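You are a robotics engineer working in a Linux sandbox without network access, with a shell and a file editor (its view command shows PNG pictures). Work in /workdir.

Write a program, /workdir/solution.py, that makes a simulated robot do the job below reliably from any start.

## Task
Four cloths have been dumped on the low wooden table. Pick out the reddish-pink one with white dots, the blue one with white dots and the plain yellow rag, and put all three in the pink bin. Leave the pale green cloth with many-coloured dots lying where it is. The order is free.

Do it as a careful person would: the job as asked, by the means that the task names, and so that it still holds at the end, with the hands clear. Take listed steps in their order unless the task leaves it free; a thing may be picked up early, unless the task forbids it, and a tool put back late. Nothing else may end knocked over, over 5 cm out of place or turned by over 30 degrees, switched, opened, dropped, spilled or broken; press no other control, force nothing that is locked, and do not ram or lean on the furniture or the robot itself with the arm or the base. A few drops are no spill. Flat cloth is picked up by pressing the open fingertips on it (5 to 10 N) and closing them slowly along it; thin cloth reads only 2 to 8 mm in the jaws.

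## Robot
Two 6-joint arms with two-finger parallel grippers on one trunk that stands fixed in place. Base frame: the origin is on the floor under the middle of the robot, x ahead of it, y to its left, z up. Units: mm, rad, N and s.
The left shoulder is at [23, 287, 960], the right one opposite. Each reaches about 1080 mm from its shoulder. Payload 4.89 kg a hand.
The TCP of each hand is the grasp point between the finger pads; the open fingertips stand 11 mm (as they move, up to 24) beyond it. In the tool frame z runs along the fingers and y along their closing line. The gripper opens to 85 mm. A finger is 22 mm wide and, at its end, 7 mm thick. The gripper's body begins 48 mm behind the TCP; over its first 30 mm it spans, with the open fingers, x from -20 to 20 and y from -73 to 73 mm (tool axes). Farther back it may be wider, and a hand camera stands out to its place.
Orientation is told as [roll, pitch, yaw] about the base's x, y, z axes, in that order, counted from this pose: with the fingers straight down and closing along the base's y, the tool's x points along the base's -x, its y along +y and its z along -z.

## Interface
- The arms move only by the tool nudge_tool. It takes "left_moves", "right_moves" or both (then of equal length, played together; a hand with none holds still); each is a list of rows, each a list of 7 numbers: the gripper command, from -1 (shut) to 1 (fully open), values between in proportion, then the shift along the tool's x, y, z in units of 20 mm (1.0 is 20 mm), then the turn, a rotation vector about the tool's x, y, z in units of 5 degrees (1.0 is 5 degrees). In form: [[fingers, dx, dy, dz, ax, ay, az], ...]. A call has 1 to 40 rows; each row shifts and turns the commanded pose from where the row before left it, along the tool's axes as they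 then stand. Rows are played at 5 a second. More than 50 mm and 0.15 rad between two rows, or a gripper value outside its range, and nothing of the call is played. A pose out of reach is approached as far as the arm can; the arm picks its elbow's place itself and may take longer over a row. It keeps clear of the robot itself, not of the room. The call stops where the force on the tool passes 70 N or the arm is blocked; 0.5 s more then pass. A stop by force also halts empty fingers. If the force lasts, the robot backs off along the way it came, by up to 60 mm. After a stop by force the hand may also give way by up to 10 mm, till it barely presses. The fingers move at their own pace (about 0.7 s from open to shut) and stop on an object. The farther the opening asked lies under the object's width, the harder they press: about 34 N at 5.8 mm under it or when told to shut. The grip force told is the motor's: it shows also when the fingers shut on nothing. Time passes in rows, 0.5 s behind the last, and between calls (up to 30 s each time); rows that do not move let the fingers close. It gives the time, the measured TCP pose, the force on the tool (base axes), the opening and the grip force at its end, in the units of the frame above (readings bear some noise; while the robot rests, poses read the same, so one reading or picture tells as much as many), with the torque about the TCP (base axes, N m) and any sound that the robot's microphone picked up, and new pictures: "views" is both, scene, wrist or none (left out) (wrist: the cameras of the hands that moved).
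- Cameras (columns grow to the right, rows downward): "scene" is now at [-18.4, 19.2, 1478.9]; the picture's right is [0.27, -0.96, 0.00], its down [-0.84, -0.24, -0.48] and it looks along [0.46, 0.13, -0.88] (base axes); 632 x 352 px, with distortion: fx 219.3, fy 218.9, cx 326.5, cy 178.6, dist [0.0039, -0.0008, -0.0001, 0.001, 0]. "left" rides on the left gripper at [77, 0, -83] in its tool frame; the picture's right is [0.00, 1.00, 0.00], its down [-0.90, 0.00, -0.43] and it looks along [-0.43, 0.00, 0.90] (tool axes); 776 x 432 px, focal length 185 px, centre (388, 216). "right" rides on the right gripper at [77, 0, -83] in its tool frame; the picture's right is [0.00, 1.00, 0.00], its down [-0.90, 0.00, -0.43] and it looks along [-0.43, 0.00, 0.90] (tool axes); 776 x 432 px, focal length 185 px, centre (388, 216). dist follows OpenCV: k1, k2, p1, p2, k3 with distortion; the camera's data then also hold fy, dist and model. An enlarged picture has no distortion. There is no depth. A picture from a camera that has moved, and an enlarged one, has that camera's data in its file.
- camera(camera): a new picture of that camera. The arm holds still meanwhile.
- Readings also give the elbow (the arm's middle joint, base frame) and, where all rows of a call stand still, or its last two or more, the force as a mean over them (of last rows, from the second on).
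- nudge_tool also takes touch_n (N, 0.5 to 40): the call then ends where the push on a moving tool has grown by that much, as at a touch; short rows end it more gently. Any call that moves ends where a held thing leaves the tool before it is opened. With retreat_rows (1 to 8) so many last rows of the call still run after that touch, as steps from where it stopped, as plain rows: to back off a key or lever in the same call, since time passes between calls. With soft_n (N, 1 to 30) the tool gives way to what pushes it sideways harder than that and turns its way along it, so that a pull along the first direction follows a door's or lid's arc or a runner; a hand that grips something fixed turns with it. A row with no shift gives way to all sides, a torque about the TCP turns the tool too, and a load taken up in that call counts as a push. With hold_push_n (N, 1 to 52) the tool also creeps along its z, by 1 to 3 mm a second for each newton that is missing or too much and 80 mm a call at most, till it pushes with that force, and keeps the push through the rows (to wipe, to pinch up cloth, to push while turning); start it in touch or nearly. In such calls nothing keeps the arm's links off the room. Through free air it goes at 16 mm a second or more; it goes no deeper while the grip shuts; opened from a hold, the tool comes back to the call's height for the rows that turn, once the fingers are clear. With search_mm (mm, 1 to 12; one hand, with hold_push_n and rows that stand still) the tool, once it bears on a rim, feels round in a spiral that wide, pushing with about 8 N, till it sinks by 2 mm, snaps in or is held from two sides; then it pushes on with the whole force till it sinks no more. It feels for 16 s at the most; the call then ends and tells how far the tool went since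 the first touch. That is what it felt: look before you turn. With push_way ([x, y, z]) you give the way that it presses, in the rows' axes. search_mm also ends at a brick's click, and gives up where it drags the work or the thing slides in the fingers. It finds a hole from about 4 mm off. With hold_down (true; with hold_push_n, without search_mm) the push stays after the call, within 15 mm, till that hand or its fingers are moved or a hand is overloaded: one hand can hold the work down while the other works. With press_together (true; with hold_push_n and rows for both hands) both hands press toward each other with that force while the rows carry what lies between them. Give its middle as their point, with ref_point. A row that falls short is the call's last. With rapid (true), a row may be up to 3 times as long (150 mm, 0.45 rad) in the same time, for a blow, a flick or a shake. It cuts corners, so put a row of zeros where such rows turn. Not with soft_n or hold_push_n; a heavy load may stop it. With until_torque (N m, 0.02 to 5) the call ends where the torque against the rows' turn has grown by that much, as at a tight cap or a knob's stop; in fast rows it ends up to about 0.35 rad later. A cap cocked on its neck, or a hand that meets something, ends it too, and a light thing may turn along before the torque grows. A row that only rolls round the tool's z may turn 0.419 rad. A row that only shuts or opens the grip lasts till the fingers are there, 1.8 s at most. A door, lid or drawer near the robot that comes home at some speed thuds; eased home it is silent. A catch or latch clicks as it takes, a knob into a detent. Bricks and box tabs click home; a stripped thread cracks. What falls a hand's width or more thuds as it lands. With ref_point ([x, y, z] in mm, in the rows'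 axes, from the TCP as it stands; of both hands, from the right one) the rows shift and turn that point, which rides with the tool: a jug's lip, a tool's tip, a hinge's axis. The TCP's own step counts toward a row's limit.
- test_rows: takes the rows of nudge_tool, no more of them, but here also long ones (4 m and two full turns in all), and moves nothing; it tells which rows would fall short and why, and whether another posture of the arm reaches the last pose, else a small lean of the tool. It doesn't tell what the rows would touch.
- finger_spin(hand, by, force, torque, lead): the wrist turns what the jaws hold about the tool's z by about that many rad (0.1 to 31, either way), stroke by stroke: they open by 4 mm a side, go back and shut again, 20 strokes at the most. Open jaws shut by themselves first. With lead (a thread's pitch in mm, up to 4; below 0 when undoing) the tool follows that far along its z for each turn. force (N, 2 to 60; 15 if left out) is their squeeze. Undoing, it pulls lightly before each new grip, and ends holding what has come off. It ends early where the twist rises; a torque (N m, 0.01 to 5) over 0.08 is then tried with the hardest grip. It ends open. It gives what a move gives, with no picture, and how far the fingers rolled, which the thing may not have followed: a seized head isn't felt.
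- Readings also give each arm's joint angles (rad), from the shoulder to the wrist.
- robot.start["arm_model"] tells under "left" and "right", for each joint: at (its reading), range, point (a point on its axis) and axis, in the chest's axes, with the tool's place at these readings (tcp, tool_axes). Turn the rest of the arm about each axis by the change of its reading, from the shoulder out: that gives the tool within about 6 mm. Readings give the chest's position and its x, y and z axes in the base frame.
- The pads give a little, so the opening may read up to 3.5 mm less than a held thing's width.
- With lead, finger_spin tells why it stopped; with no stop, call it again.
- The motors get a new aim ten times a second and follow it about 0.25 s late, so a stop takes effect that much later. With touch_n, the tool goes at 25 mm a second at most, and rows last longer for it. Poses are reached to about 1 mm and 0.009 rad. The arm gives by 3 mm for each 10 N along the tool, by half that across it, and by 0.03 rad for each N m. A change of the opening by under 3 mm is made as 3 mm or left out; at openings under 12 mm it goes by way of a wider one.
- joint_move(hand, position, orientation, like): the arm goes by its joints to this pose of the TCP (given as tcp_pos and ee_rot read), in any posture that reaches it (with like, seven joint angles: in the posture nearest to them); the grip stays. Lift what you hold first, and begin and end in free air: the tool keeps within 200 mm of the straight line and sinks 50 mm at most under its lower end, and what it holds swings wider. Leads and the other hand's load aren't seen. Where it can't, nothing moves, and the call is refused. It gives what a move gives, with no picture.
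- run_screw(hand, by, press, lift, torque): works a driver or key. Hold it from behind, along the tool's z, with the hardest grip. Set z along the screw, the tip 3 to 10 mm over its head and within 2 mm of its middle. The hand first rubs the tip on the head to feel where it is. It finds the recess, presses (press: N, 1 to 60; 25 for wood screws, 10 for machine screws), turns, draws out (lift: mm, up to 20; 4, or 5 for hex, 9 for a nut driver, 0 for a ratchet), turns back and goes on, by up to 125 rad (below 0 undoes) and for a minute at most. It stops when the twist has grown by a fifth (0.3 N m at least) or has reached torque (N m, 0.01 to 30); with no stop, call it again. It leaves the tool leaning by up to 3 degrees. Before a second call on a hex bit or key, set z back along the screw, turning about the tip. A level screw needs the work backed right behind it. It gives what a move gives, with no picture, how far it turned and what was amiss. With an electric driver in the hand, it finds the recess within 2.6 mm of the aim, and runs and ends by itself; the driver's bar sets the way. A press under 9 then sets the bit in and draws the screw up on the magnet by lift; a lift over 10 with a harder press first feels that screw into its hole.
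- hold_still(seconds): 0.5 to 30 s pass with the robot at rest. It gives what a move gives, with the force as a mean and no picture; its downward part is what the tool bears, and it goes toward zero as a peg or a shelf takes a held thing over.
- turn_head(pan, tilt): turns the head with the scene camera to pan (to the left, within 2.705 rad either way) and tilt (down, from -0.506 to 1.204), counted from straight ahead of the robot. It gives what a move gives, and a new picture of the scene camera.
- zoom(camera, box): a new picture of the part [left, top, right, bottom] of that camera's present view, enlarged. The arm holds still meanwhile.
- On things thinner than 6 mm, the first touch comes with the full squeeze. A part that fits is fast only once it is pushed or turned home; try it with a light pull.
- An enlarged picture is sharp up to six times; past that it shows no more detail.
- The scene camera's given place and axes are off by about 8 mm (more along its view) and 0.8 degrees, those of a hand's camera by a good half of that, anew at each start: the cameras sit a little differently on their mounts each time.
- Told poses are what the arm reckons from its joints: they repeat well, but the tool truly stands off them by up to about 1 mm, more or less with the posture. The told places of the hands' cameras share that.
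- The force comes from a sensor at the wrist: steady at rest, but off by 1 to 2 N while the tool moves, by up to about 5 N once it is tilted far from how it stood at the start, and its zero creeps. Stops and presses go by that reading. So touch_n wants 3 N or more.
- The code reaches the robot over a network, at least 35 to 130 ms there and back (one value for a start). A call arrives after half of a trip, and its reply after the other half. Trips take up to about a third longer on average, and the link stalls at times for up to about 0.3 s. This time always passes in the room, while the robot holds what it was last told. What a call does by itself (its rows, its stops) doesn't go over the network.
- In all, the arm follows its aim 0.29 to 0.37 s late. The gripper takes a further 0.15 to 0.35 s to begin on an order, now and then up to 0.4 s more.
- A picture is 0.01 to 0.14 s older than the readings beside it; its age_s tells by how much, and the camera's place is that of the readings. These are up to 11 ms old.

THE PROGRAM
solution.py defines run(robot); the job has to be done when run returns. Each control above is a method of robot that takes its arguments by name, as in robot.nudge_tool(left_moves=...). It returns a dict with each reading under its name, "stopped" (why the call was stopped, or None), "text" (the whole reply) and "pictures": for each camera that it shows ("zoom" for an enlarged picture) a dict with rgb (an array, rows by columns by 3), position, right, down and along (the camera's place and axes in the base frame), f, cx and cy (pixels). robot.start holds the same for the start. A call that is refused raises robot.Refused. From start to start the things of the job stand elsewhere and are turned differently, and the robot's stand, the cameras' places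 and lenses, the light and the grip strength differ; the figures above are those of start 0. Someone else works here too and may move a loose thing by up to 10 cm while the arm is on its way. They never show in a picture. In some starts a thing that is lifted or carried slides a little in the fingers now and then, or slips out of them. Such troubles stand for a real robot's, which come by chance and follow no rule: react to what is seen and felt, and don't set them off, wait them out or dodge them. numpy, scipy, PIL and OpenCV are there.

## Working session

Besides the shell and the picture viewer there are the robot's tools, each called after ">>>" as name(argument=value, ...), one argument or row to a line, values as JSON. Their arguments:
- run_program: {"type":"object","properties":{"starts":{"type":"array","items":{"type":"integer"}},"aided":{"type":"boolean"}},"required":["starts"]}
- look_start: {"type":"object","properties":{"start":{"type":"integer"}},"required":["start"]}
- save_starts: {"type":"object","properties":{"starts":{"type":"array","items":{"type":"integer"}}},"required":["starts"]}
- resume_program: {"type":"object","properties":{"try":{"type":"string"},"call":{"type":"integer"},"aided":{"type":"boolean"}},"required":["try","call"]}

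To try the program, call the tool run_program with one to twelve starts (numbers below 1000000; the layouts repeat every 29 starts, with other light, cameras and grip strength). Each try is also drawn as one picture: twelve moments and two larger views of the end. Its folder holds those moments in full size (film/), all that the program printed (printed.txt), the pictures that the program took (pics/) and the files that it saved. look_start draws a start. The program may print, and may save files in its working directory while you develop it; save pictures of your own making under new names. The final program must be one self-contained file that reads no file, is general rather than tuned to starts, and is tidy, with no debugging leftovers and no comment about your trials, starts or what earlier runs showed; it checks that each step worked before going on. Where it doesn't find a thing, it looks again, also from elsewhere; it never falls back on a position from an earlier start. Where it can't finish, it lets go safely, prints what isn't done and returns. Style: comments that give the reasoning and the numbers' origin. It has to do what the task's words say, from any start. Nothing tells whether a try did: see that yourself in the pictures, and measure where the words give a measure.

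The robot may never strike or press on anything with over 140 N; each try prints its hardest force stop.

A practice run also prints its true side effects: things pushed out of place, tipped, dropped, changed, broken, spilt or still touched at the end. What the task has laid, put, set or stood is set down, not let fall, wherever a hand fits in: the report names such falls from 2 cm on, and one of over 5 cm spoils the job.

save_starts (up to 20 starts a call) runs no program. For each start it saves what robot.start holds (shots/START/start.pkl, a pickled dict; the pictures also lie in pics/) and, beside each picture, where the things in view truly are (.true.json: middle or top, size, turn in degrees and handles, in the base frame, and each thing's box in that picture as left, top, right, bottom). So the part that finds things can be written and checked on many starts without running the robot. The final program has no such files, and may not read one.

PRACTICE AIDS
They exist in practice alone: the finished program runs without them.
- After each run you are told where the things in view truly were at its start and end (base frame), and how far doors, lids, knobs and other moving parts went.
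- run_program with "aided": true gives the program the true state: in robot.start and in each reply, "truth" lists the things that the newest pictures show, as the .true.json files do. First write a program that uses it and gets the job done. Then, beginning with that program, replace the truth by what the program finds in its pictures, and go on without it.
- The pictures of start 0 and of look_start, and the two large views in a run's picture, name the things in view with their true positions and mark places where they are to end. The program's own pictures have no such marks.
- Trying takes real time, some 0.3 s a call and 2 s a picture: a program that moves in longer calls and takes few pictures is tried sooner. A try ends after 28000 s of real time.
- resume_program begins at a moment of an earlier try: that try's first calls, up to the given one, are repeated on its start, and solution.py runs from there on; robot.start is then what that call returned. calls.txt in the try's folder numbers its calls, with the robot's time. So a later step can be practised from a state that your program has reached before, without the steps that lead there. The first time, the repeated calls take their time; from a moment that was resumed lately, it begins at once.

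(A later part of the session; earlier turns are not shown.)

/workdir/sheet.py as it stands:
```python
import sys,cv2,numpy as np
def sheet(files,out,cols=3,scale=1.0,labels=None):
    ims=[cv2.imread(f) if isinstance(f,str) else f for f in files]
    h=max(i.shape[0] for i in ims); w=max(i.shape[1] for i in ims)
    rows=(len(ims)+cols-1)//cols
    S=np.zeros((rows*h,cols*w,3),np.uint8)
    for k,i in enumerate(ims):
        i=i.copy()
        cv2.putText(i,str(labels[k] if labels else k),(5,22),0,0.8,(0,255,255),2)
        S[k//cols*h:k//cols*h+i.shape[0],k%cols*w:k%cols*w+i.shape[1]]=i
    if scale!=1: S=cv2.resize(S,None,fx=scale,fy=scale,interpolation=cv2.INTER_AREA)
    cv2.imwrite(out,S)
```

>>> run_program(
  starts=[1],
  aided=true,
)

```text
start 1: the program ran to its end; ended at 8 s after 13 calls; force stops 0; side effects: none; picture: runs/002_start1/film.png
truly, at the start (base frame, mm): cotton square middle [670.0, 400.0, 458.0], its own corners [[679.0, 292.0, 456.0], [684.0, 297.0, 458.0], [680.0, 299.0, 459.0], [675.0, 299.0, 462.0]], 27% lying open; keep bin middle [696.0, 2.0, 505.0], turned 120.0 degrees; cotton square middle [774.0, 360.0, 471.0], its own corners [[674.0, 460.0, 461.0], [674.0, 264.0, 456.0], [867.0, 340.0, 456.0], [842.0, 465.0, 456.0]], 42% lying open; cleaning rag middle [719.0, 402.0, 491.0], its own corners [[644.0, 476.0, 468.0], [668.0, 340.0, 460.0], [783.0, 340.0, 491.0], [783.0, 482.0, 457.0]], 46% lying open; painting cloth middle [718.0, 478.0, 458.0], its own corners [[833.0, 588.0, 456.0], [615.0, 593.0, 456.0], [608.0, 374.0, 462.0], [825.0, 368.0, 456.0]], 100% lying open; framed picture middle [1031.0, 435.0, 872.0], turned -90.0 degrees
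truly, at the end (base frame, mm): cotton square middle [670.0, 400.0, 458.0], its own corners [[679.0, 292.0, 456.0], [684.0, 297.0, 458.0], [680.0, 299.0, 459.0], [675.0, 299.0, 462.0]], 27% lying open; keep bin middle [696.0, 2.0, 505.0], turned 120.0 degrees; cotton square middle [774.0, 360.0, 471.0], its own corners [[674.0, 460.0, 461.0], [674.0, 264.0, 456.0], [867.0, 340.0, 456.0], [842.0, 465.0, 456.0]], 42% lying open; cleaning rag middle [719.0, 402.0, 491.0], its own corners [[644.0, 476.0, 468.0], [668.0, 340.0, 460.0], [783.0, 340.0, 491.0], [783.0, 482.0, 457.0]], 46% lying open; painting cloth middle [718.0, 478.0, 458.0], its own corners [[833.0, 588.0, 456.0], [615.0, 593.0, 456.0], [608.0, 374.0, 462.0], [825.0, 368.0, 456.0]], 100% lying open; framed picture middle [1031.0, 435.0, 872.0], turned -90.0 degrees
0.0, 461.0], [674.0, 264.0, 456.0]], 'top_z': 497.0, 'own_corners': [[674.0, 460.0, 461.0], [674.0, 264.0, 456.0], [867.0, 340.0, 456.0], [842.0, 465.0, 456.0]], 'lies_open': 0.42}, {'name': 'cleaning rag', 'centre': [719.0, 402.0, 491.0], 'corners': [[783.0, 340.0, 491.0], [783.0, 482.0, 457.0], [644.0, 476.0, 468.0], [669.0, 336.0, 480.0]], 'top_z': 538.0, 'own_corners': [[644.0, 476.0, 468.0], [668.0, 340.0, 460.0], [783.0, 340.0, 491.0], [783.0, 482.0, 457.0]], 'lies_open': 0.46}, {'name': 'painting cloth', 'centre': [718.0, 478.0, 458.0], 'corners': [[833.0, 588.0, 456.0], [615.0, 593.0, 456.0], [608.0, 374.0, 462.0], [825.0, 368.0, 456.0]], 'top_z': 470.0, 'own_corners': [[833.0, 588.0, 456.0], [615.0, 593.0, 456.0], [608.0, 374.0, 462.0], [825.0, 368.0, 456.0]], 'lies_open': 1.0}, {'name': 'framed picture', 'centre': [1031.0, 435.0, 872.0], 'size': [595.0, 20.0, 840.0], 'yaw': -90.0, 'tilt': 8, 'foot_top_z': [455.0, 1289.0]}], 'pictures':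 {}}
time_s: 7.5
left_tcp_pos: [679.6, 301.6, 679.8]
left_ee_rot: [0.003, 0.438, 0.0]
left_wrist_force: [1.0, 1.1, 0.4]
left_moment: [-0.13, 0.16, 0.09]
left_grip_width: 85.2
left_finger_force: 0.1
left_joint angles: [-0.021, 0.942, 0.0, 1.384, 1.888, 1.583, -0.019]
left_elbow: [403.8, 419.8, 1210.0]
right_tcp_pos: [702.6, -364.9, 806.4]
right_ee_rot: [0.0, 0.0, 0.0]
right_wrist_force: [0.1, -0.4, -0.4]
right_moment: [0.05, 0.0, 0.0]
right_grip_width: 85.2
right_finger_force: 0.1
right_joint angles: [-0.124, 0.599, 0.0, 1.705, 2.304, 1.571, -0.122]
right_elbow: [299.1, -443.0, 1311.1]
left joints allow a turn about the tool's z of: [2.967, -2.967]
chest position: [-0.1, -0.2, 960.1]
chest axes: [[1.0, -0.0001, 0.0], [0.0001, 1.0, 0.0], [0.0, 0.0, 1.0]]
head pan, tilt: [0.086, 1.091]
dict_keys(['stopped', 'text', 'time_s', 'left_tcp_pos', 'left_ee_rot', 'left_wrist_force', 'left_moment', 'left_grip_width', 'left_finger_force', 'left_joint angles', 'left_elbow', 'right_tcp_pos', 'right_ee_rot', 'right_wrist_force', 'right_moment', 'right_grip_width', 'right_finger_force', 'right_joint angles', 'right_elbow', "left joints allow a turn about the tool's z of", 'chest position', 'chest axes', 'head pan, tilt', 'truth', 'pictures'])
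1.73 times; it has an f, cx and cy of its own {'position': array([645.2, 302.3, 788.3]), 'right': array([0.0034, 1.    , 0.001 ]), 'down': array([ 1.    , -0.0034,  0.0077]), 'along': array([ 0.0077,  0.001 , -1.    ]), 'f': 319.4, 'cx': 388.0, 'cy': 259.2, 'age_s': 0.03, 'rgb': (432, 776, 3)}
```

```bash
cd /workdir; ls runs/002_start1 runs/002_start1/*; cat runs/002_start1/calls.txt | cut -c1-200; grep -v "^\[{" runs/002_start1/printed.txt | cut -c1-400 | head -30; python3 -c "
from sheet import *
import glob
f=sorted(glob.glob('runs/002_start1/pics/*.png'));print(f)
sheet([x for x in f if not '000_' in x],'v/a.jpg',2)"
```

```text
runs/002_start1/calls.txt
runs/002_start1/film.png
runs/002_start1/printed.txt
runs/002_start1/solution.py

runs/002_start1:
calls.txt
film
film.png
pics
printed.txt
solution.py

runs/002_start1/film:
00_0s.png
01_0s.png
02_0s.png
03_6s.png
04_6s.png
05_6s.png
06_6s.png
07_6s.png
08_6s.png
09_8s.png
10_8s.png
11_8s.png

runs/002_start1/pics:
000_left.json
000_left.png
000_right.json
000_right.png
000_scene.json
000_scene.png
002_left.json
002_left.png
003_zoom.json
003_zoom.png
005_left.json
005_left.png
006_zoom.json
006_zoom.png
008_left.json
008_left.png
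010_zoom.json
010_zoom.png
012_left.json
012_left.png
013_zoom.json
013_zoom.png
014_zoom.json
014_zoom.png
1 0.1 s test_rows
2 2.3 s nudge_tool
3 2.4 s zoom
4 2.5 s test_rows
5 3.9 s nudge_tool
6 4.0 s zoom
7 4.2 s test_rows
8 5.7 s nudge_tool
9 5.8 s zoom
10 6.0 s test_rows
11 7.5 s nudge_tool
12 7.7 s zoom
13 7.8 s zoom
{'stopped': None, 'text': 'every row is in reach', 'every row is in reach': '', 'truth': [{'name': 'cotton square', 'centre': [670.0, 400.0, 458.0], 'corners': [[774.0, 412.0, 458.0], [661.0, 507.0, 456.0], [566.0, 392.0, 456.0], [679.0, 292.0, 456.0]], 'top_z': 467.0, 'own_corners': [[679.0, 292.0, 456.0], [684.0, 297.0, 458.0], [680.0, 299.0, 459.0], [675.0, 299.0, 462.0]], 'lies_open': 0.27}, {
time_s: 2.3
left_tcp_pos: [738.3, 402.0, 700.4]
left_ee_rot: [-0.002, 0.002, 0.0]
left_wrist_force: [0.2, 0.4, 0.7]
left_moment: [-0.07, 0.03, 0.02]
left_grip_width: 85.2
left_finger_force: 0.0
left_joint angles: [-0.173, 0.836, 0.0, 1.613, 2.449, 1.569, -0.173]
left_elbow: [371.9, 467.2, 1245.1]
right_tcp_pos: [702.7, -364.6, 806.4]
right_ee_rot: [0.0, 0.0, 0.0]
right_wrist_force: [0.2, 0.1, 0.8]
right_moment: [-0.02, 0.04, 0.01]
right_grip_width: 85.2
right_finger_force: 0.0
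right_joint angles: [-0.124, 0.599, 0.0, 1.705, 2.304, 1.571, -0.122]
right_elbow: [299.1, -443.0, 1311.1]
left joints allow a turn about the tool's z of: [2.793, -3.142]
chest position: [0.0, 0.0, 960.1]
chest axes: [[1.0, 0.0, -0.0001], [0.0, 1.0, -0.0001], [0.0001, 0.0001, 1.0]]
head pan, tilt: [0.086, 1.091]
dict_keys(['stopped', 'text', 'time_s', 'left_tcp_pos', 'left_ee_rot', 'left_wrist_force', 'left_moment', 'left_grip_width', 'left_finger_force', 'left_joint angles', 'left_elbow', 'right_tcp_pos', 'right_ee_rot', 'right_wrist_force', 'right_moment', 'right_grip_width', 'right_finger_force', 'right_joint angles', 'right_elbow', "left joints allow a turn about the tool's z of", 'chest position', 'c
1.73 times; it has an f, cx and cy of its own {'position': array([661. , 403.2, 784.2]), 'right': array([ 0.002 ,  1.    , -0.0033]), 'down': array([ 9.031e-01, -3.000e-04,  4.294e-01]), 'along': array([ 0.4294, -0.0038, -0.9031]), 'f': 319.4, 'cx': 388.0, 'cy': 259.2, 'age_s': 0.042, 'rgb': (432, 776, 3)}
{'stopped': None, 'text': 'every row is in reach', 'every row is in reach': '', 'truth': [{'name': 'cotton square', 'centre': [670.0, 400.0, 458.0], 'corners': [[774.0, 412.0, 458.0], [661.0, 507.0, 456.0], [566.0, 392.0, 456.0], [679.0, 292.0, 456.0]], 'top_z': 467.0, 'own_corners': [[679.0, 292.0, 456.0], [684.0, 297.0, 458.0], [680.0, 299.0, 459.0], [675.0, 299.0, 462.0]], 'lies_open': 0.27}, {
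time_s: 3.9
left_tcp_pos: [739.5, 402.3, 619.9]
left_ee_rot: [-0.002, 0.002, 0.0]
left_wrist_force: [1.0, 0.3, 0.2]
left_moment: [-0.04, 0.13, 0.04]
['runs/002_start1/pics/000_left.png', 'runs/002_start1/pics/000_right.png', 'runs/002_start1/pics/000_scene.png', 'runs/002_start1/pics/002_left.png', 'runs/002_start1/pics/003_zoom.png', 'runs/002_start1/pics/005_left.png', 'runs/002_start1/pics/006_zoom.png', 'runs/002_start1/pics/008_left.png', 'runs/002_start1/pics/010_zoom.png', 'runs/002_start1/pics/012_left.png', 'runs/002_start1/pics/013_zoom.png', 'runs/002_start1/pics/014_zoom.png']
```

View /workdir/v/a.jpg

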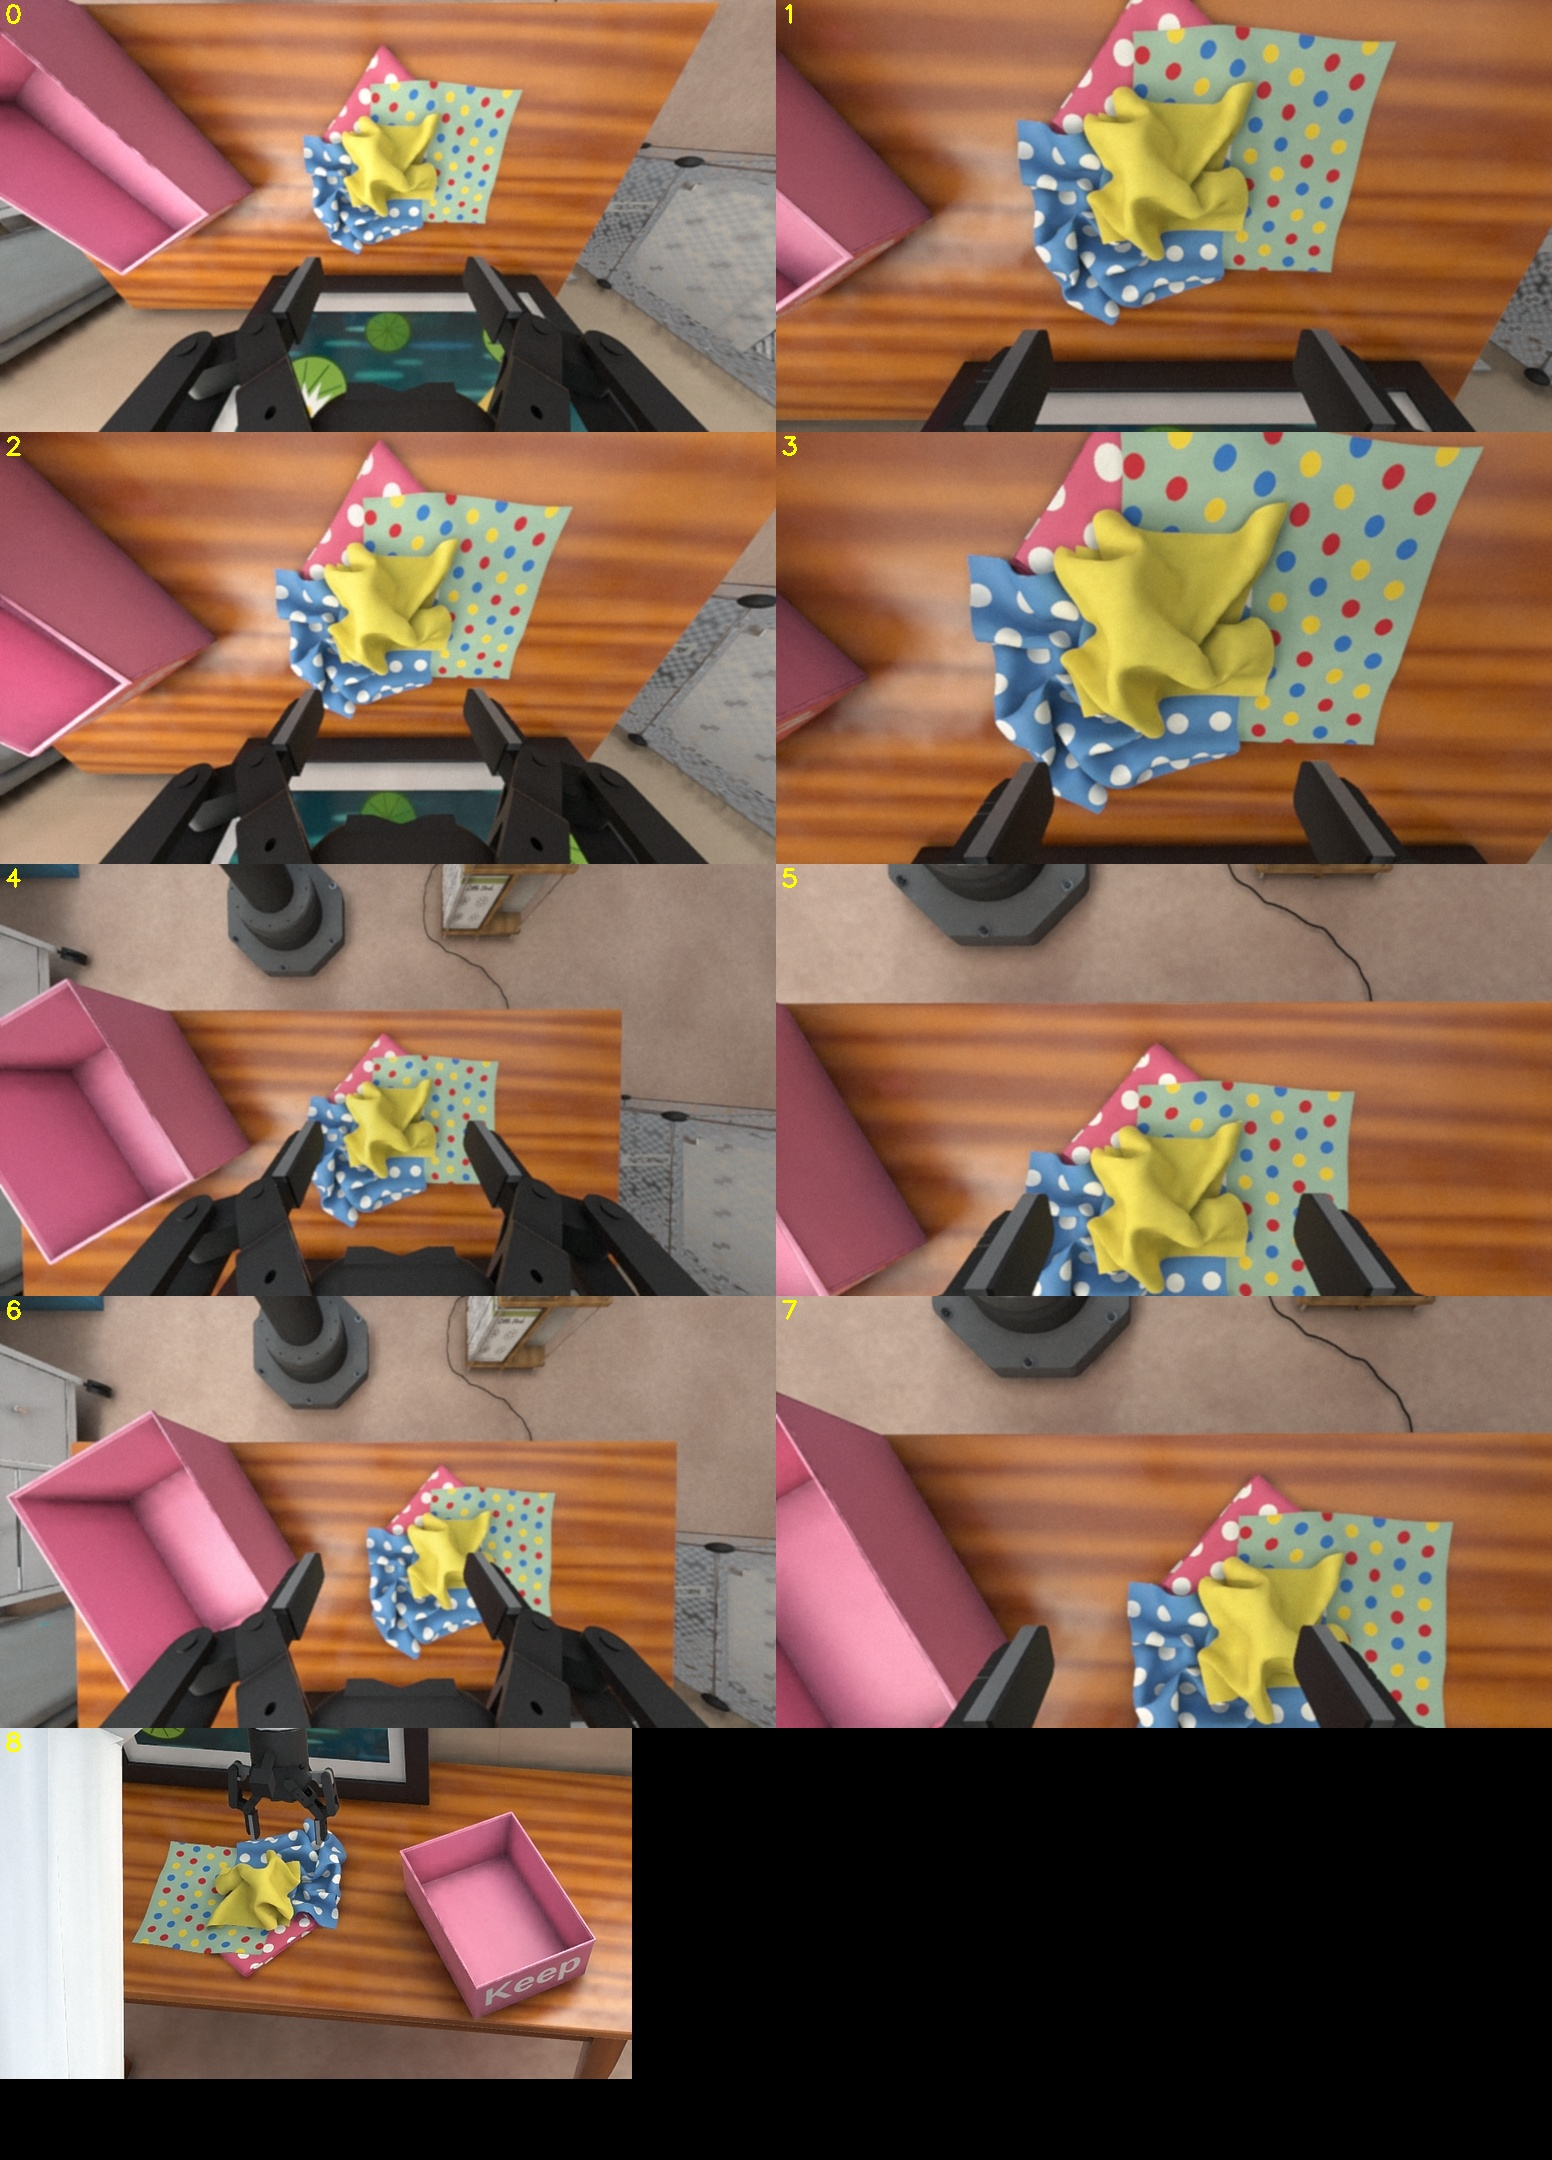

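View /workdir/runs/002_start1/film.png

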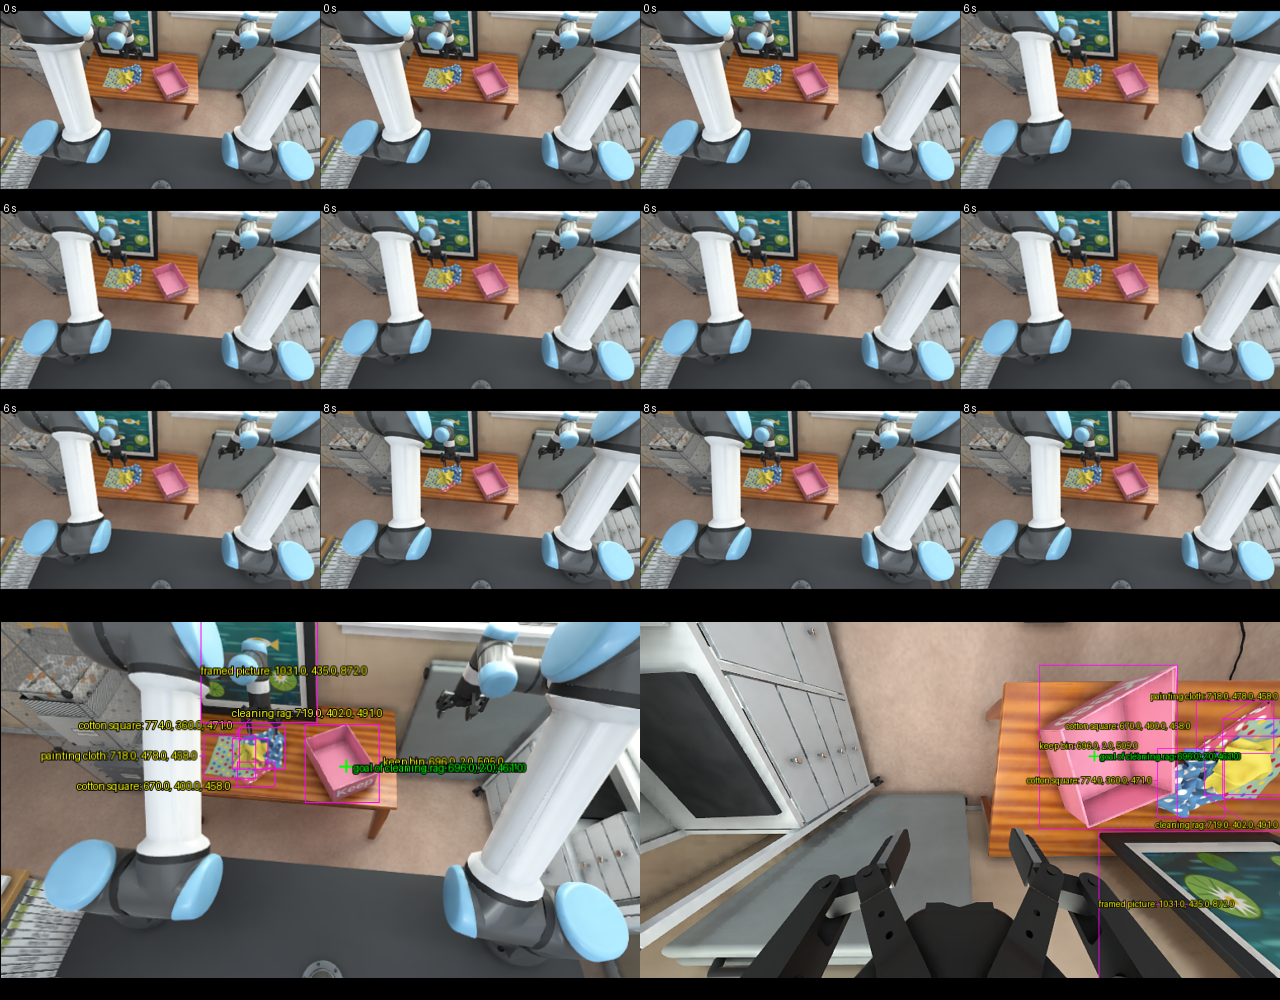

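```bash
cd /workdir; cat > lib0.py <<'E'
import numpy as np
from scipy.spatial.transform import Rotation as Rot
R0=np.diag([-1.,1,-1])
def ori(yaw=0,pitch=0,roll=0): return Rot.from_euler('xyz',[roll,pitch,yaw]).as_matrix()@R0
class A:
    def __init__(s,robot):
        s.robot=robot; s.r=robot.start; s.g={'left':1,'right':1}
    def pose(s,h='left'):
        return np.array(s.r[h+'_tcp_pos']), Rot.from_euler('xyz',s.r[h+'_ee_rot']).as_matrix()@R0
    def rows(s,p,R,p2,R2,g,step=30):
        rv=Rot.from_matrix(R.T@R2).as_rotvec()
        n=int(max(1,np.ceil(np.linalg.norm(p2-p)/step),np.ceil(np.linalg.norm(rv)/0.12)))
        out=[]
        for i in range(n):
            Ri=R@Rot.from_rotvec(rv*i/n).as_matrix()
            out.append([g,*(Ri.T@(p2-p)/n/20),*(rv/n/np.radians(5))])
        return [[float(x) for x in r] for r in out]
    def say(s,tag,h):
        r=s.r
        print(tag,r['time_s'],r[h+'_tcp_pos'],'F',r[h+'_wrist_force'],'w',r[h+'_grip_width'],r[h+'_finger_force'],r['stopped'],[l for l in r['text'].split('\n') if not l.startswith(('left','right','time','chest','head'))])
    def go(s,p2,R2=None,g=None,h='left',step=30,tag='go',**k):
        p,R=s.pose(h)
        if g is not None: s.g[h]=g
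        m=s.rows(p,R,np.array(p2,float),R if R2 is None else R2,s.g[h],step)
        for i in range(0,len(m),40):
            s.r=s.robot.nudge_tool(**{h+'_moves':m[i:i+40]},**k)
        s.say(tag,h)
    def grip(s,g,n=6,h='left',**k):
        m=[[float(x),0,0,0,0,0,0] for x in np.linspace(s.g[h],g,n+1)[1:]]+[[g,0,0,0,0,0,0]]*2
        s.g[h]=g
        s.r=s.robot.nudge_tool(**{h+'_moves':m},**k); s.say('grip',h)
    def shot(s,p,size=500):
        c=s.robot.start['pictures']['scene'] if 'scene' in s.robot.start['pictures'] else s.robot.camera(camera='scene')['pictures']['scene']
        d=np.array(p)-c['position']; z=d@c['along']; u=c['cx']+c['f']*(d@c['right'])/z; v=c['cy']+c['f']*(d@c['down'])/z
        w=size*c['f']/z
        r=s.robot.zoom(camera='scene',box=[int(max(0,u-w)),int(max(0,v-w*.56)),int(min(632,u+w)),int(min(352,v+w*.56))])
        for t in r.get('truth',[]): print('   ',t['name'],t['centre'],t.get('top_z'),t.get('lies_open'))
E
cat lib0.py > solution.py; cat >> solution.py <<'E'
def run(robot):
    a=A(robot)
    T=robot.start['truth']
    c=np.array([t for t in T if t['name']=='cleaning rag'][0]['centre'])
    B=[t for t in T if t['name']=='keep bin'][0]; b=np.array(B['centre'])
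    a.go([640,-100,640],ori(np.pi/2*0.8,-0.9),h='right',views='wrist')
    a.go([c[0],c[1],600],ori(),g=0.6,views='wrist')
    a.go([c[0],c[1]-10,515],views='wrist',touch_n=4)
    a.grip(-1,views='wrist'); a.shot(c)
    a.go([c[0],c[1]-10,600],step=15,views='wrist'); a.shot(c); robot.camera(camera='right')
    a.go([c[0],c[1]-10,800],step=20,views='wrist'); a.shot(c); robot.camera(camera='right')
    a.r=robot.hold_still(seconds=1); a.say('hold','left')
    a.go([640,-400,800],ori(),h='right')
    a.go([b[0],b[1],800],step=20,views='wrist'); a.shot(b)
    a.go([b[0],b[1],520],step=20,views='wrist'); a.shot(b)
    a.grip(0.3,views='wrist')
    a.go([b[0],b[1],750],step=20,views='wrist'); a.shot(b)
    a.go([c[0]+20,c[1],680],g=1,views='wrist'); a.shot(c)
E
```

```text
(no output)
```

>>> run_program(
  starts=[1],
  aided=true,
)

```text
start 1: the program ran to its end; ended at 72 s after 22 calls; force stops 0; side effects: none; picture: runs/003_start1/film.png
truly, at the start (base frame, mm): cotton square middle [670.0, 400.0, 458.0], its own corners [[679.0, 292.0, 456.0], [684.0, 297.0, 458.0], [680.0, 299.0, 459.0], [675.0, 299.0, 462.0]], 27% lying open; keep bin middle [696.0, 2.0, 505.0], turned 120.0 degrees; cotton square middle [774.0, 360.0, 471.0], its own corners [[674.0, 460.0, 461.0], [674.0, 264.0, 456.0], [867.0, 340.0, 456.0], [842.0, 465.0, 456.0]], 42% lying open; cleaning rag middle [719.0, 402.0, 491.0], its own corners [[644.0, 476.0, 468.0], [668.0, 340.0, 460.0], [783.0, 340.0, 491.0], [783.0, 482.0, 457.0]], 46% lying open; painting cloth middle [718.0, 478.0, 458.0], its own corners [[833.0, 588.0, 456.0], [615.0, 593.0, 456.0], [608.0, 374.0, 462.0], [825.0, 368.0, 456.0]], 100% lying open; framed picture middle [1031.0, 435.0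, 872.0], turned -90.0 degrees
truly, at the end (base frame, mm): cotton square middle [670.0, 400.0, 458.0], its own corners [[679.0, 292.0, 456.0], [684.0, 297.0, 458.0], [680.0, 299.0, 459.0], [675.0, 299.0, 461.0]], 27% lying open; keep bin middle [696.0, 2.0, 505.0], turned 120.0 degrees; cotton square middle [721.0, -10.0, 474.0], its own corners [[664.0, -7.0, 462.0], [666.0, 17.0, 461.0], [667.0, -60.0, 459.0], [691.0, 60.0, 459.0]], 17% lying open; cleaning rag middle [693.0, 22.0, 493.0], its own corners [[692.0, 69.0, 460.0], [643.0, -44.0, 460.0], [750.0, -44.0, 516.0], [754.0, 75.0, 459.0]], 39% lying open; painting cloth middle [718.0, 478.0, 458.0], its own corners [[833.0, 588.0, 456.0], [615.0, 593.0, 456.0], [608.0, 374.0, 462.0], [824.0, 368.0, 456.0]], 100% lying open; framed picture middle [1031.0, 435.0, 872.0], turned -90.0 degrees
.8] F [0.3, 0.1, 0.0] w 68.5 0.1 None []
go 10.2 [719.1, 391.9, 514.9] F [0.4, 1.1, 0.0] w 68.5 0.1 None []
grip 41.4 [719.1, 391.9, 514.9] F [0.2, 0.9, 0.2] w 3.1 6.3 None []
    cotton square [670.0, 400.0, 458.0] 467.0 0.27
    keep bin [696.0, 2.0, 505.0] None None
    cotton square [774.0, 360.0, 470.0] 497.0 0.42
    cleaning rag [720.0, 404.0, 489.0] 534.0 0.41
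    painting cloth [718.0, 478.0, 458.0] 470.0 1.0
go 43.5 [718.6, 391.8, 599.8] F [0.2, 0.0, -1.1] w 3.1 6.9 None []
    cotton square [670.0, 400.0, 458.0] 467.0 0.27
    keep bin [696.0, 2.0, 505.0] None None
    cotton square [774.0, 359.0, 488.0] 577.0 0.4
    cleaning rag [718.0, 401.0, 562.0] 618.0 0.28
    painting cloth [718.0, 478.0, 458.0] 465.0 1.0
    framed picture [1031.0, 435.0, 872.0] None None
go 46.7 [718.8, 391.8, 800.5] F [0.2, 0.5, 0.0] w 3.1 6.1 None []
    cotton square [670.0, 400.0, 458.0] 467.0 0.27
    keep bin [696.0, 2.0, 505.0] None None
    cotton square [740.0, 389.0, 631.0] 778.0 0.11
    cleaning rag [717.0, 398.0, 762.0] 819.0 0.26
    framed picture [1031.0, 435.0, 872.0] None None
    painting cloth [718.0, 478.0, 458.0] 465.0 1.0
hold 48.6 [719.1, 391.9, 800.6] F [0.1, 0.4, -0.3] w 3.1 6.4 None []
go 52.0 [641.4, -399.7, 799.8] F [-0.1, -0.1, -0.3] w 85.2 0.0 None []
go 56.8 [695.4, 1.4, 798.4] F [0.1, 0.6, -0.3] w 3.1 6.2 None []
    cotton square [670.0, 400.0, 458.0] 467.0 0.27
    keep bin [696.0, 2.0, 505.0] None None
    cotton square [717.0, -18.0, 630.0] 775.0 0.14
    cleaning rag [694.0, 9.0, 760.0] 817.0 0.26
go 60.7 [696.7, 1.5, 519.5] F [-0.6, 0.0, 0.3] w 3.1 5.8 None []
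    cotton square [670.0, 400.0, 458.0] 467.0 0.27
    keep bin [696.0, 2.0, 505.0] None None
    cotton square [721.0, -11.0, 473.0] 511.0 0.16
    cleaning rag [695.0, 14.0, 493.0] 538.0 0.31
grip 64.8 [696.4, 1.6, 519.3] F [-0.5, 0.0, 0.1] w 55.5 0.1 None []
go 68.0 [695.4, 1.8, 750.0] F [0.0, 0.1, -0.6] w 55.5 0.2 None []
    cotton square [670.0, 400.0, 458.0] 467.0 0.27
    keep bin [696.0, 2.0, 505.0] None None
    cotton square [721.0, -10.0, 474.0] 512.0 0.17
    cleaning rag [693.0, 22.0, 493.0] 541.0 0.39
go 71.7 [738.8, 402.5, 681.6] F [0.1, -0.4, 0.7] w 85.2 0.1 None []
    cotton square [670.0, 400.0, 458.0] 467.0 0.27
    keep bin [696.0, 2.0, 505.0] None None
    cotton square [721.0, -10.0, 474.0] 512.0 0.17
    cleaning rag [693.0, 22.0, 493.0] 541.0 0.39
    painting cloth [718.0, 478.0, 458.0] 465.0 1.0
    framed picture [1031.0, 435.0, 872.0] None None
```

```bash
cd /workdir; cat runs/003_start1/calls.txt | cut -c1-200; head -4 runs/003_start1/printed.txt; python3 -c "
from sheet import *
import glob
f=sorted(glob.glob('runs/003_start1/pics/*.png'));f=[x for x in f if not '000_' in x]
sheet(f,'v/a.jpg',4,0.62,[x.split('/')[-1][:-4] for x in f])"
```

```text
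1 3.4 s nudge_tool
2 6.0 s nudge_tool
3 10.2 s nudge_tool
4 41.4 s nudge_tool
5 41.5 s zoom
6 43.5 s nudge_tool
7 43.6 s zoom
8 43.7 s camera
9 46.7 s nudge_tool
10 46.8 s zoom
11 46.9 s camera
12 48.6 s hold_still
13 52.0 s nudge_tool
14 56.8 s nudge_tool
15 56.9 s zoom
16 60.7 s nudge_tool
17 60.8 s zoom
18 64.8 s nudge_tool
19 68.0 s nudge_tool
20 68.1 s zoom
21 71.7 s nudge_tool
22 71.8 s zoom
go 3.4 [640.0, -99.3, 640.3] F [0.1, -0.5, -2.3] w 85.2 0.0 None []
go 6.0 [718.5, 402.4, 599.8] F [0.3, 0.1, 0.0] w 68.5 0.1 None []
go 10.2 [719.1, 391.9, 514.9] F [0.4, 1.1, 0.0] w 68.5 0.1 None []
grip 41.4 [719.1, 391.9, 514.9] F [0.2, 0.9, 0.2] w 3.1 6.3 None []
```

View /workdir/v/a.jpg

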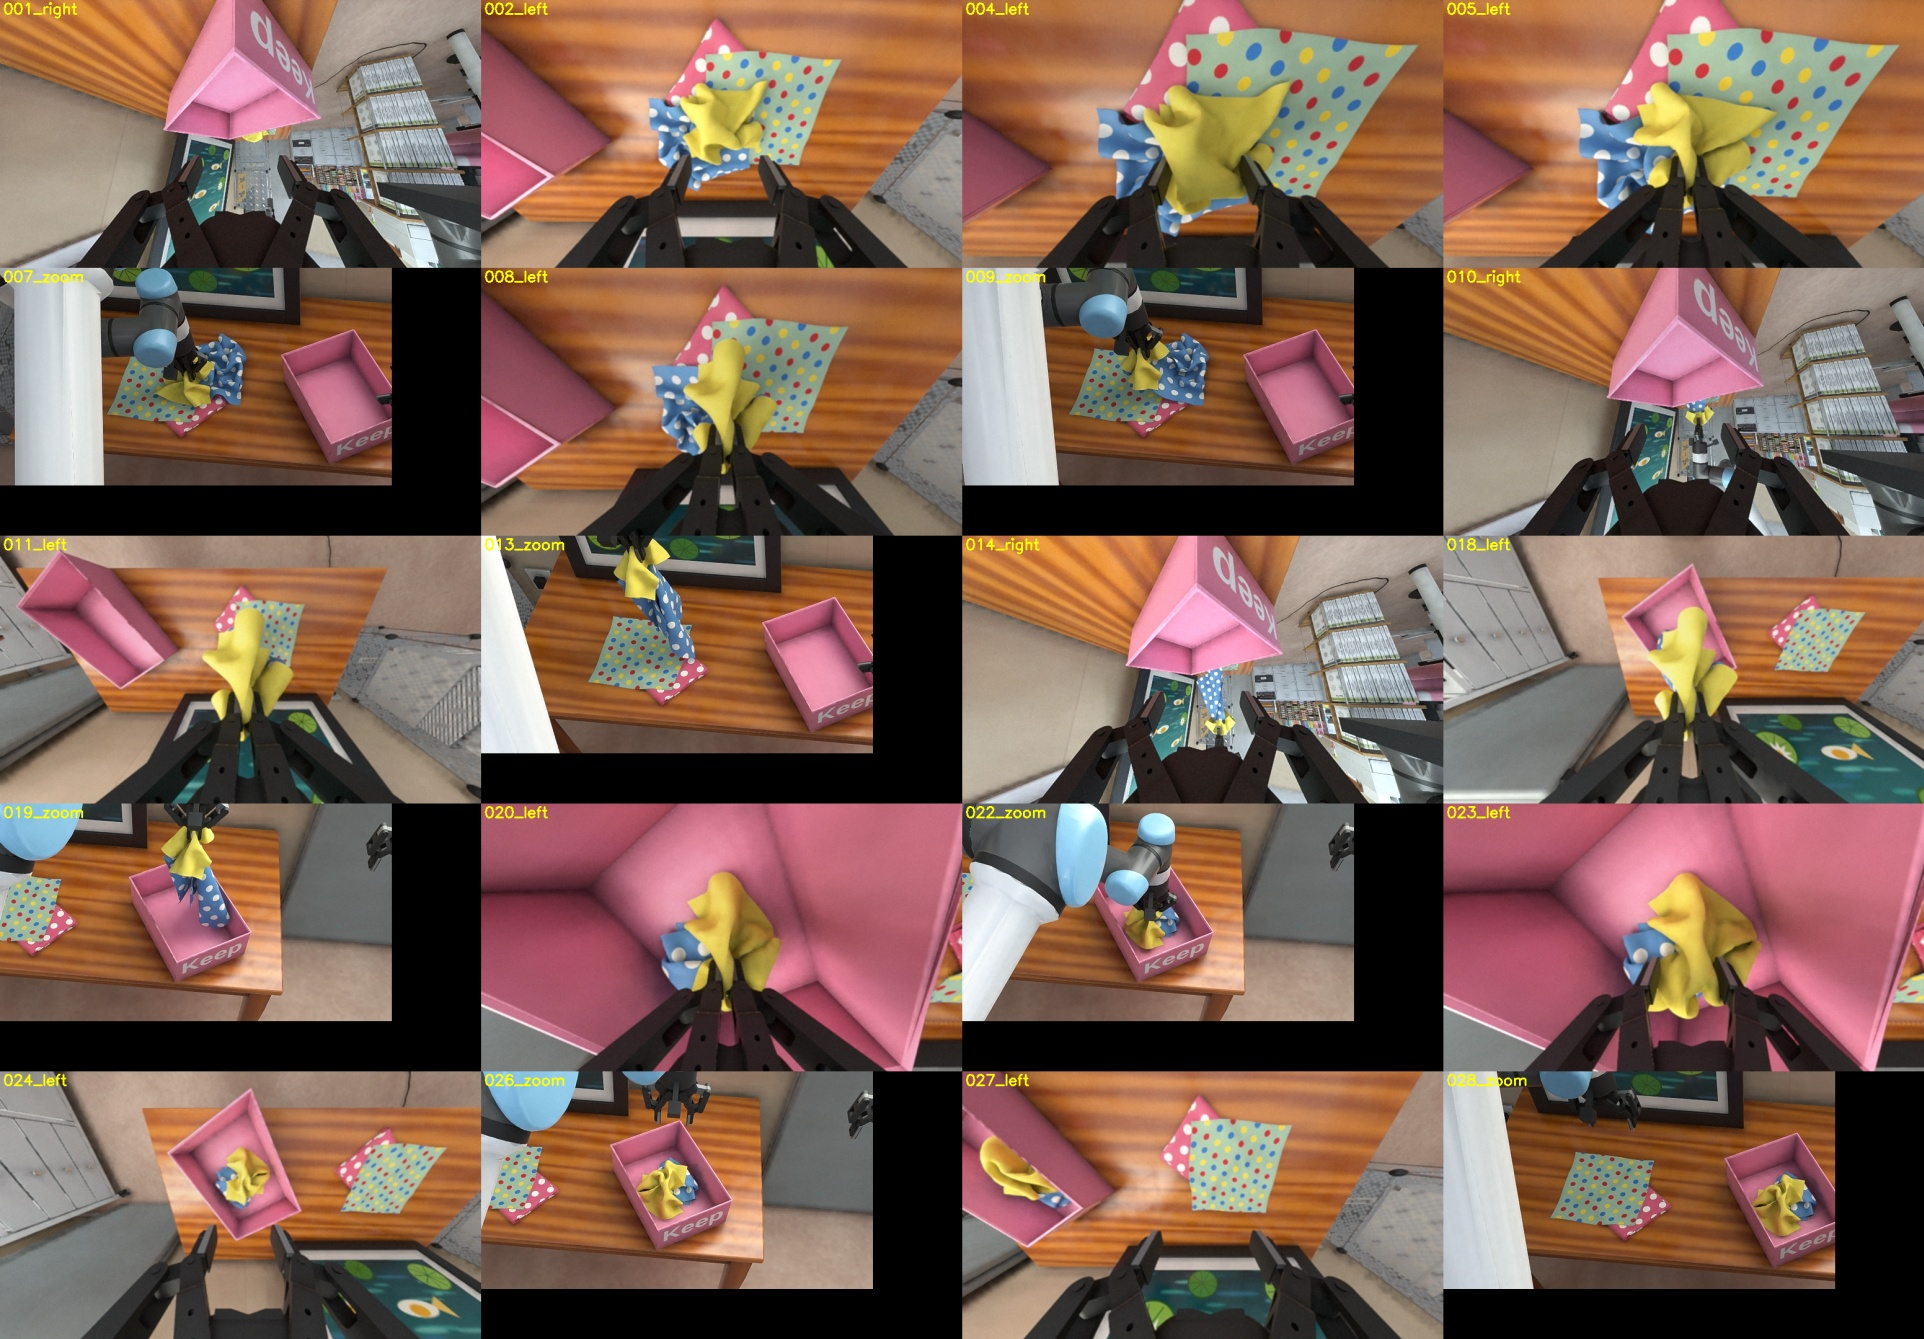

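```bash
cd /workdir; cat lib0.py > solution.py; cat >> solution.py <<'E'
def run(robot):
    a=A(robot)
    c=np.array([677,318,458]); b=np.array([696,2,505])
    a.go([c[0],c[1],500],ori(),g=0.6,views='wrist')
    a.go([c[0],c[1],455],step=5,touch_n=4,views='wrist')
    a.grip(-1,n=10,hold_push_n=7,views='wrist'); a.shot(c,300)
    p=a.pose()[0]
    a.go(p+[0,-10,20],step=5,views='wrist'); a.shot(c,300)
    a.go(p+[-20,-80,40],step=8,views='wrist'); a.shot(c,300)
    a.go(p+[-20,-120,150],step=10,views='wrist'); a.shot(c,400)
    a.go(p+[-20,-120,330],step=20,views='wrist'); a.shot(c,400)
    a.go([b[0],b[1],800],step=20,views='wrist'); a.shot(b)
    a.go([b[0]+20,b[1]-30,530],step=20,views='wrist'); a.shot(b)
    a.grip(0.3,n=1,views='wrist')
    a.go([b[0],b[1],750],step=30,views='wrist'); a.shot(b)
E
cat > pics.py <<'E'
import sys,glob
from sheet import *
f=sorted(glob.glob(f'runs/{sys.argv[1]}*/pics/*.png'));f=[x for x in f if not '000_' in x]
if len(sys.argv)>2: f=f[int(sys.argv[2]):int(sys.argv[3])]
sheet(f,'v/a.jpg',4,0.55,[x.split('/')[-1][:-4] for x in f])
E
```

```text
(no output)
```

>>> resume_program(
  try="003_start1",
  call=22,
  aided=true,
)

```text
start 1: the program ran to its end; ended at 110 s after 27 calls; force stops 0; side effects: none; picture: runs/004_start1/film.png
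truly, at the start (base frame, mm): cotton square middle [670.0, 400.0, 458.0], its own corners [[679.0, 292.0, 456.0], [684.0, 297.0, 458.0], [680.0, 299.0, 459.0], [675.0, 299.0, 462.0]], 27% lying open; keep bin middle [696.0, 2.0, 505.0], turned 120.0 degrees; cotton square middle [774.0, 360.0, 471.0], its own corners [[674.0, 460.0, 461.0], [674.0, 264.0, 456.0], [867.0, 340.0, 456.0], [842.0, 465.0, 456.0]], 42% lying open; cleaning rag middle [719.0, 402.0, 491.0], its own corners [[644.0, 476.0, 468.0], [668.0, 340.0, 460.0], [783.0, 340.0, 491.0], [783.0, 482.0, 457.0]], 46% lying open; painting cloth middle [718.0, 478.0, 458.0], its own corners [[833.0, 588.0, 456.0], [615.0, 593.0, 456.0], [608.0, 374.0, 462.0], [825.0, 368.0, 456.0]], 100% lying open; framed picture middle [1031.0, 435.0, 872.0], turned -90.0 degrees
truly, at the end (base frame, mm): cotton square middle [694.0, -15.0, 491.0], its own corners [[682.0, -112.0, 459.0], [699.0, -67.0, 480.0], [705.0, -89.0, 466.0], [696.0, -88.0, 464.0]], 24% lying open; keep bin middle [696.0, 2.0, 505.0], turned 120.0 degrees; cotton square middle [722.0, -10.0, 470.0], its own corners [[664.0, -6.0, 462.0], [666.0, 17.0, 461.0], [667.0, -60.0, 459.0], [691.0, 60.0, 459.0]], 17% lying open; cleaning rag middle [695.0, 27.0, 480.0], its own corners [[686.0, 76.0, 459.0], [643.0, -45.0, 459.0], [749.0, -38.0, 492.0], [760.0, 75.0, 460.0]], 40% lying open
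r along as the tool got"]
grip 86.7 [677.3, 319.0, 481.8] F [0.7, 1.8, 7.1] w 6.8 3.9 None []
    cotton square [671.0, 372.0, 458.0] 485.0 0.26
    keep bin [696.0, 2.0, 505.0] None None
    cotton square [721.0, -10.0, 474.0] 512.0 0.17
    cleaning rag [693.0, 22.0, 493.0] 541.0 0.39
    painting cloth [717.0, 455.0, 458.0] 465.0 1.0
go 88.7 [676.4, 308.1, 499.1] F [1.1, 0.1, -0.7] w 4.3 31.0 None []
    cotton square [671.0, 357.0, 461.0] 502.0 0.26
    keep bin [696.0, 2.0, 505.0] None None
    cotton square [721.0, -10.0, 474.0] 512.0 0.17
    cleaning rag [693.0, 22.0, 493.0] 541.0 0.39
    painting cloth [716.0, 443.0, 458.0] 466.0 1.0
go 91.7 [657.9, 239.4, 522.1] F [0.3, 0.4, -0.5] w 4.3 30.6 None []
    cotton square [657.0, 283.0, 468.0] 525.0 0.26
    keep bin [696.0, 2.0, 505.0] None None
    cotton square [721.0, -10.0, 474.0] 512.0 0.17
    cleaning rag [693.0, 22.0, 493.0] 541.0 0.39
    painting cloth [714.0, 427.0, 457.0] 465.0 1.0
go 95.2 [657.6, 199.5, 631.9] F [-0.1, -0.2, -1.1] w 4.3 30.6 None []
    cotton square [654.0, 206.0, 534.0] 635.0 0.2
    keep bin [696.0, 2.0, 505.0] None None
    cotton square [721.0, -10.0, 474.0] 512.0 0.17
    cleaning rag [693.0, 22.0, 493.0] 541.0 0.39
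    painting cloth [714.0, 428.0, 456.0] 458.0 1.0
go 98.0 [657.0, 199.2, 812.6] F [0.4, 0.3, -0.8] w 4.3 30.6 None []
    cotton square [655.0, 198.0, 711.0] 816.0 0.16
    keep bin [696.0, 2.0, 505.0] None None
    cotton square [721.0, -10.0, 474.0] 512.0 0.17
    cleaning rag [693.0, 22.0, 493.0] 541.0 0.39
    painting cloth [714.0, 428.0, 456.0] 458.0 1.0
    framed picture [1031.0, 435.0, 872.0] None None
go 101.2 [695.4, 2.0, 800.7] F [-1.2, 0.4, -1.2] w 4.3 30.8 None []
    cotton square [693.0, 4.0, 699.0] 804.0 0.15
    keep bin [696.0, 2.0, 505.0] None None
    cotton square [721.0, -10.0, 474.0] 512.0 0.17
    cleaning rag [693.0, 22.0, 493.0] 541.0 0.39
go 105.0 [715.1, -26.8, 530.5] F [-0.1, 0.2, -0.8] w 4.3 30.8 None []
    cotton square [701.0, -8.0, 497.0] 533.0 0.23
    keep bin [696.0, 2.0, 505.0] None None
    cotton square [722.0, -10.0, 470.0] 494.0 0.17
    cleaning rag [695.0, 27.0, 479.0] 507.0 0.4
grip 107.2 [715.0, -26.9, 530.2] F [-0.1, 0.3, -0.3] w 54.9 0.1 None []
go 109.6 [695.9, 2.3, 750.7] F [-0.9, -1.5, -0.4] w 54.9 0.0 None []
    cotton square [694.0, -15.0, 491.0] 513.0 0.24
    keep bin [696.0, 2.0, 505.0] None None
    cotton square [722.0, -10.0, 470.0] 495.0 0.17
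    cleaning rag [695.0, 27.0, 480.0] 508.0 0.4
```

```bash
cd /workdir; cat runs/004_start1/calls.txt | tail -19; head -4 runs/004_start1/printed.txt; python3 pics.py 004
```

```text
31 91.7 s nudge_tool
32 91.8 s camera
33 92.0 s zoom
34 95.2 s nudge_tool
35 95.3 s camera
36 95.4 s zoom
37 98.0 s nudge_tool
38 98.1 s camera
39 98.2 s zoom
40 101.2 s nudge_tool
41 101.3 s camera
42 101.4 s zoom
43 105.0 s nudge_tool
44 105.1 s camera
45 105.2 s zoom
46 107.2 s nudge_tool
47 109.6 s nudge_tool
48 109.7 s camera
49 109.8 s zoom
go 74.0 [677.1, 317.9, 499.7] F [0.1, 0.7, 0.5] w 68.5 0.1 None []
go 76.1 [677.5, 318.2, 474.2] F [0.0, -1.2, 2.7] w 68.5 0.6 stopped in row 7 (left hand): the force on the tool changed by as much as was asked; the commanded pose now lies on the row's line, as far along as the tool got ["stopped in row 7 (left hand): the force on the tool changed by as much as was asked; the commanded pose now lies on the row's line, as far along as the tool got"]
grip 86.7 [677.3, 319.0, 481.8] F [0.7, 1.8, 7.1] w 6.8 3.9 None []
    cotton square [671.0, 372.0, 458.0] 485.0 0.26
```

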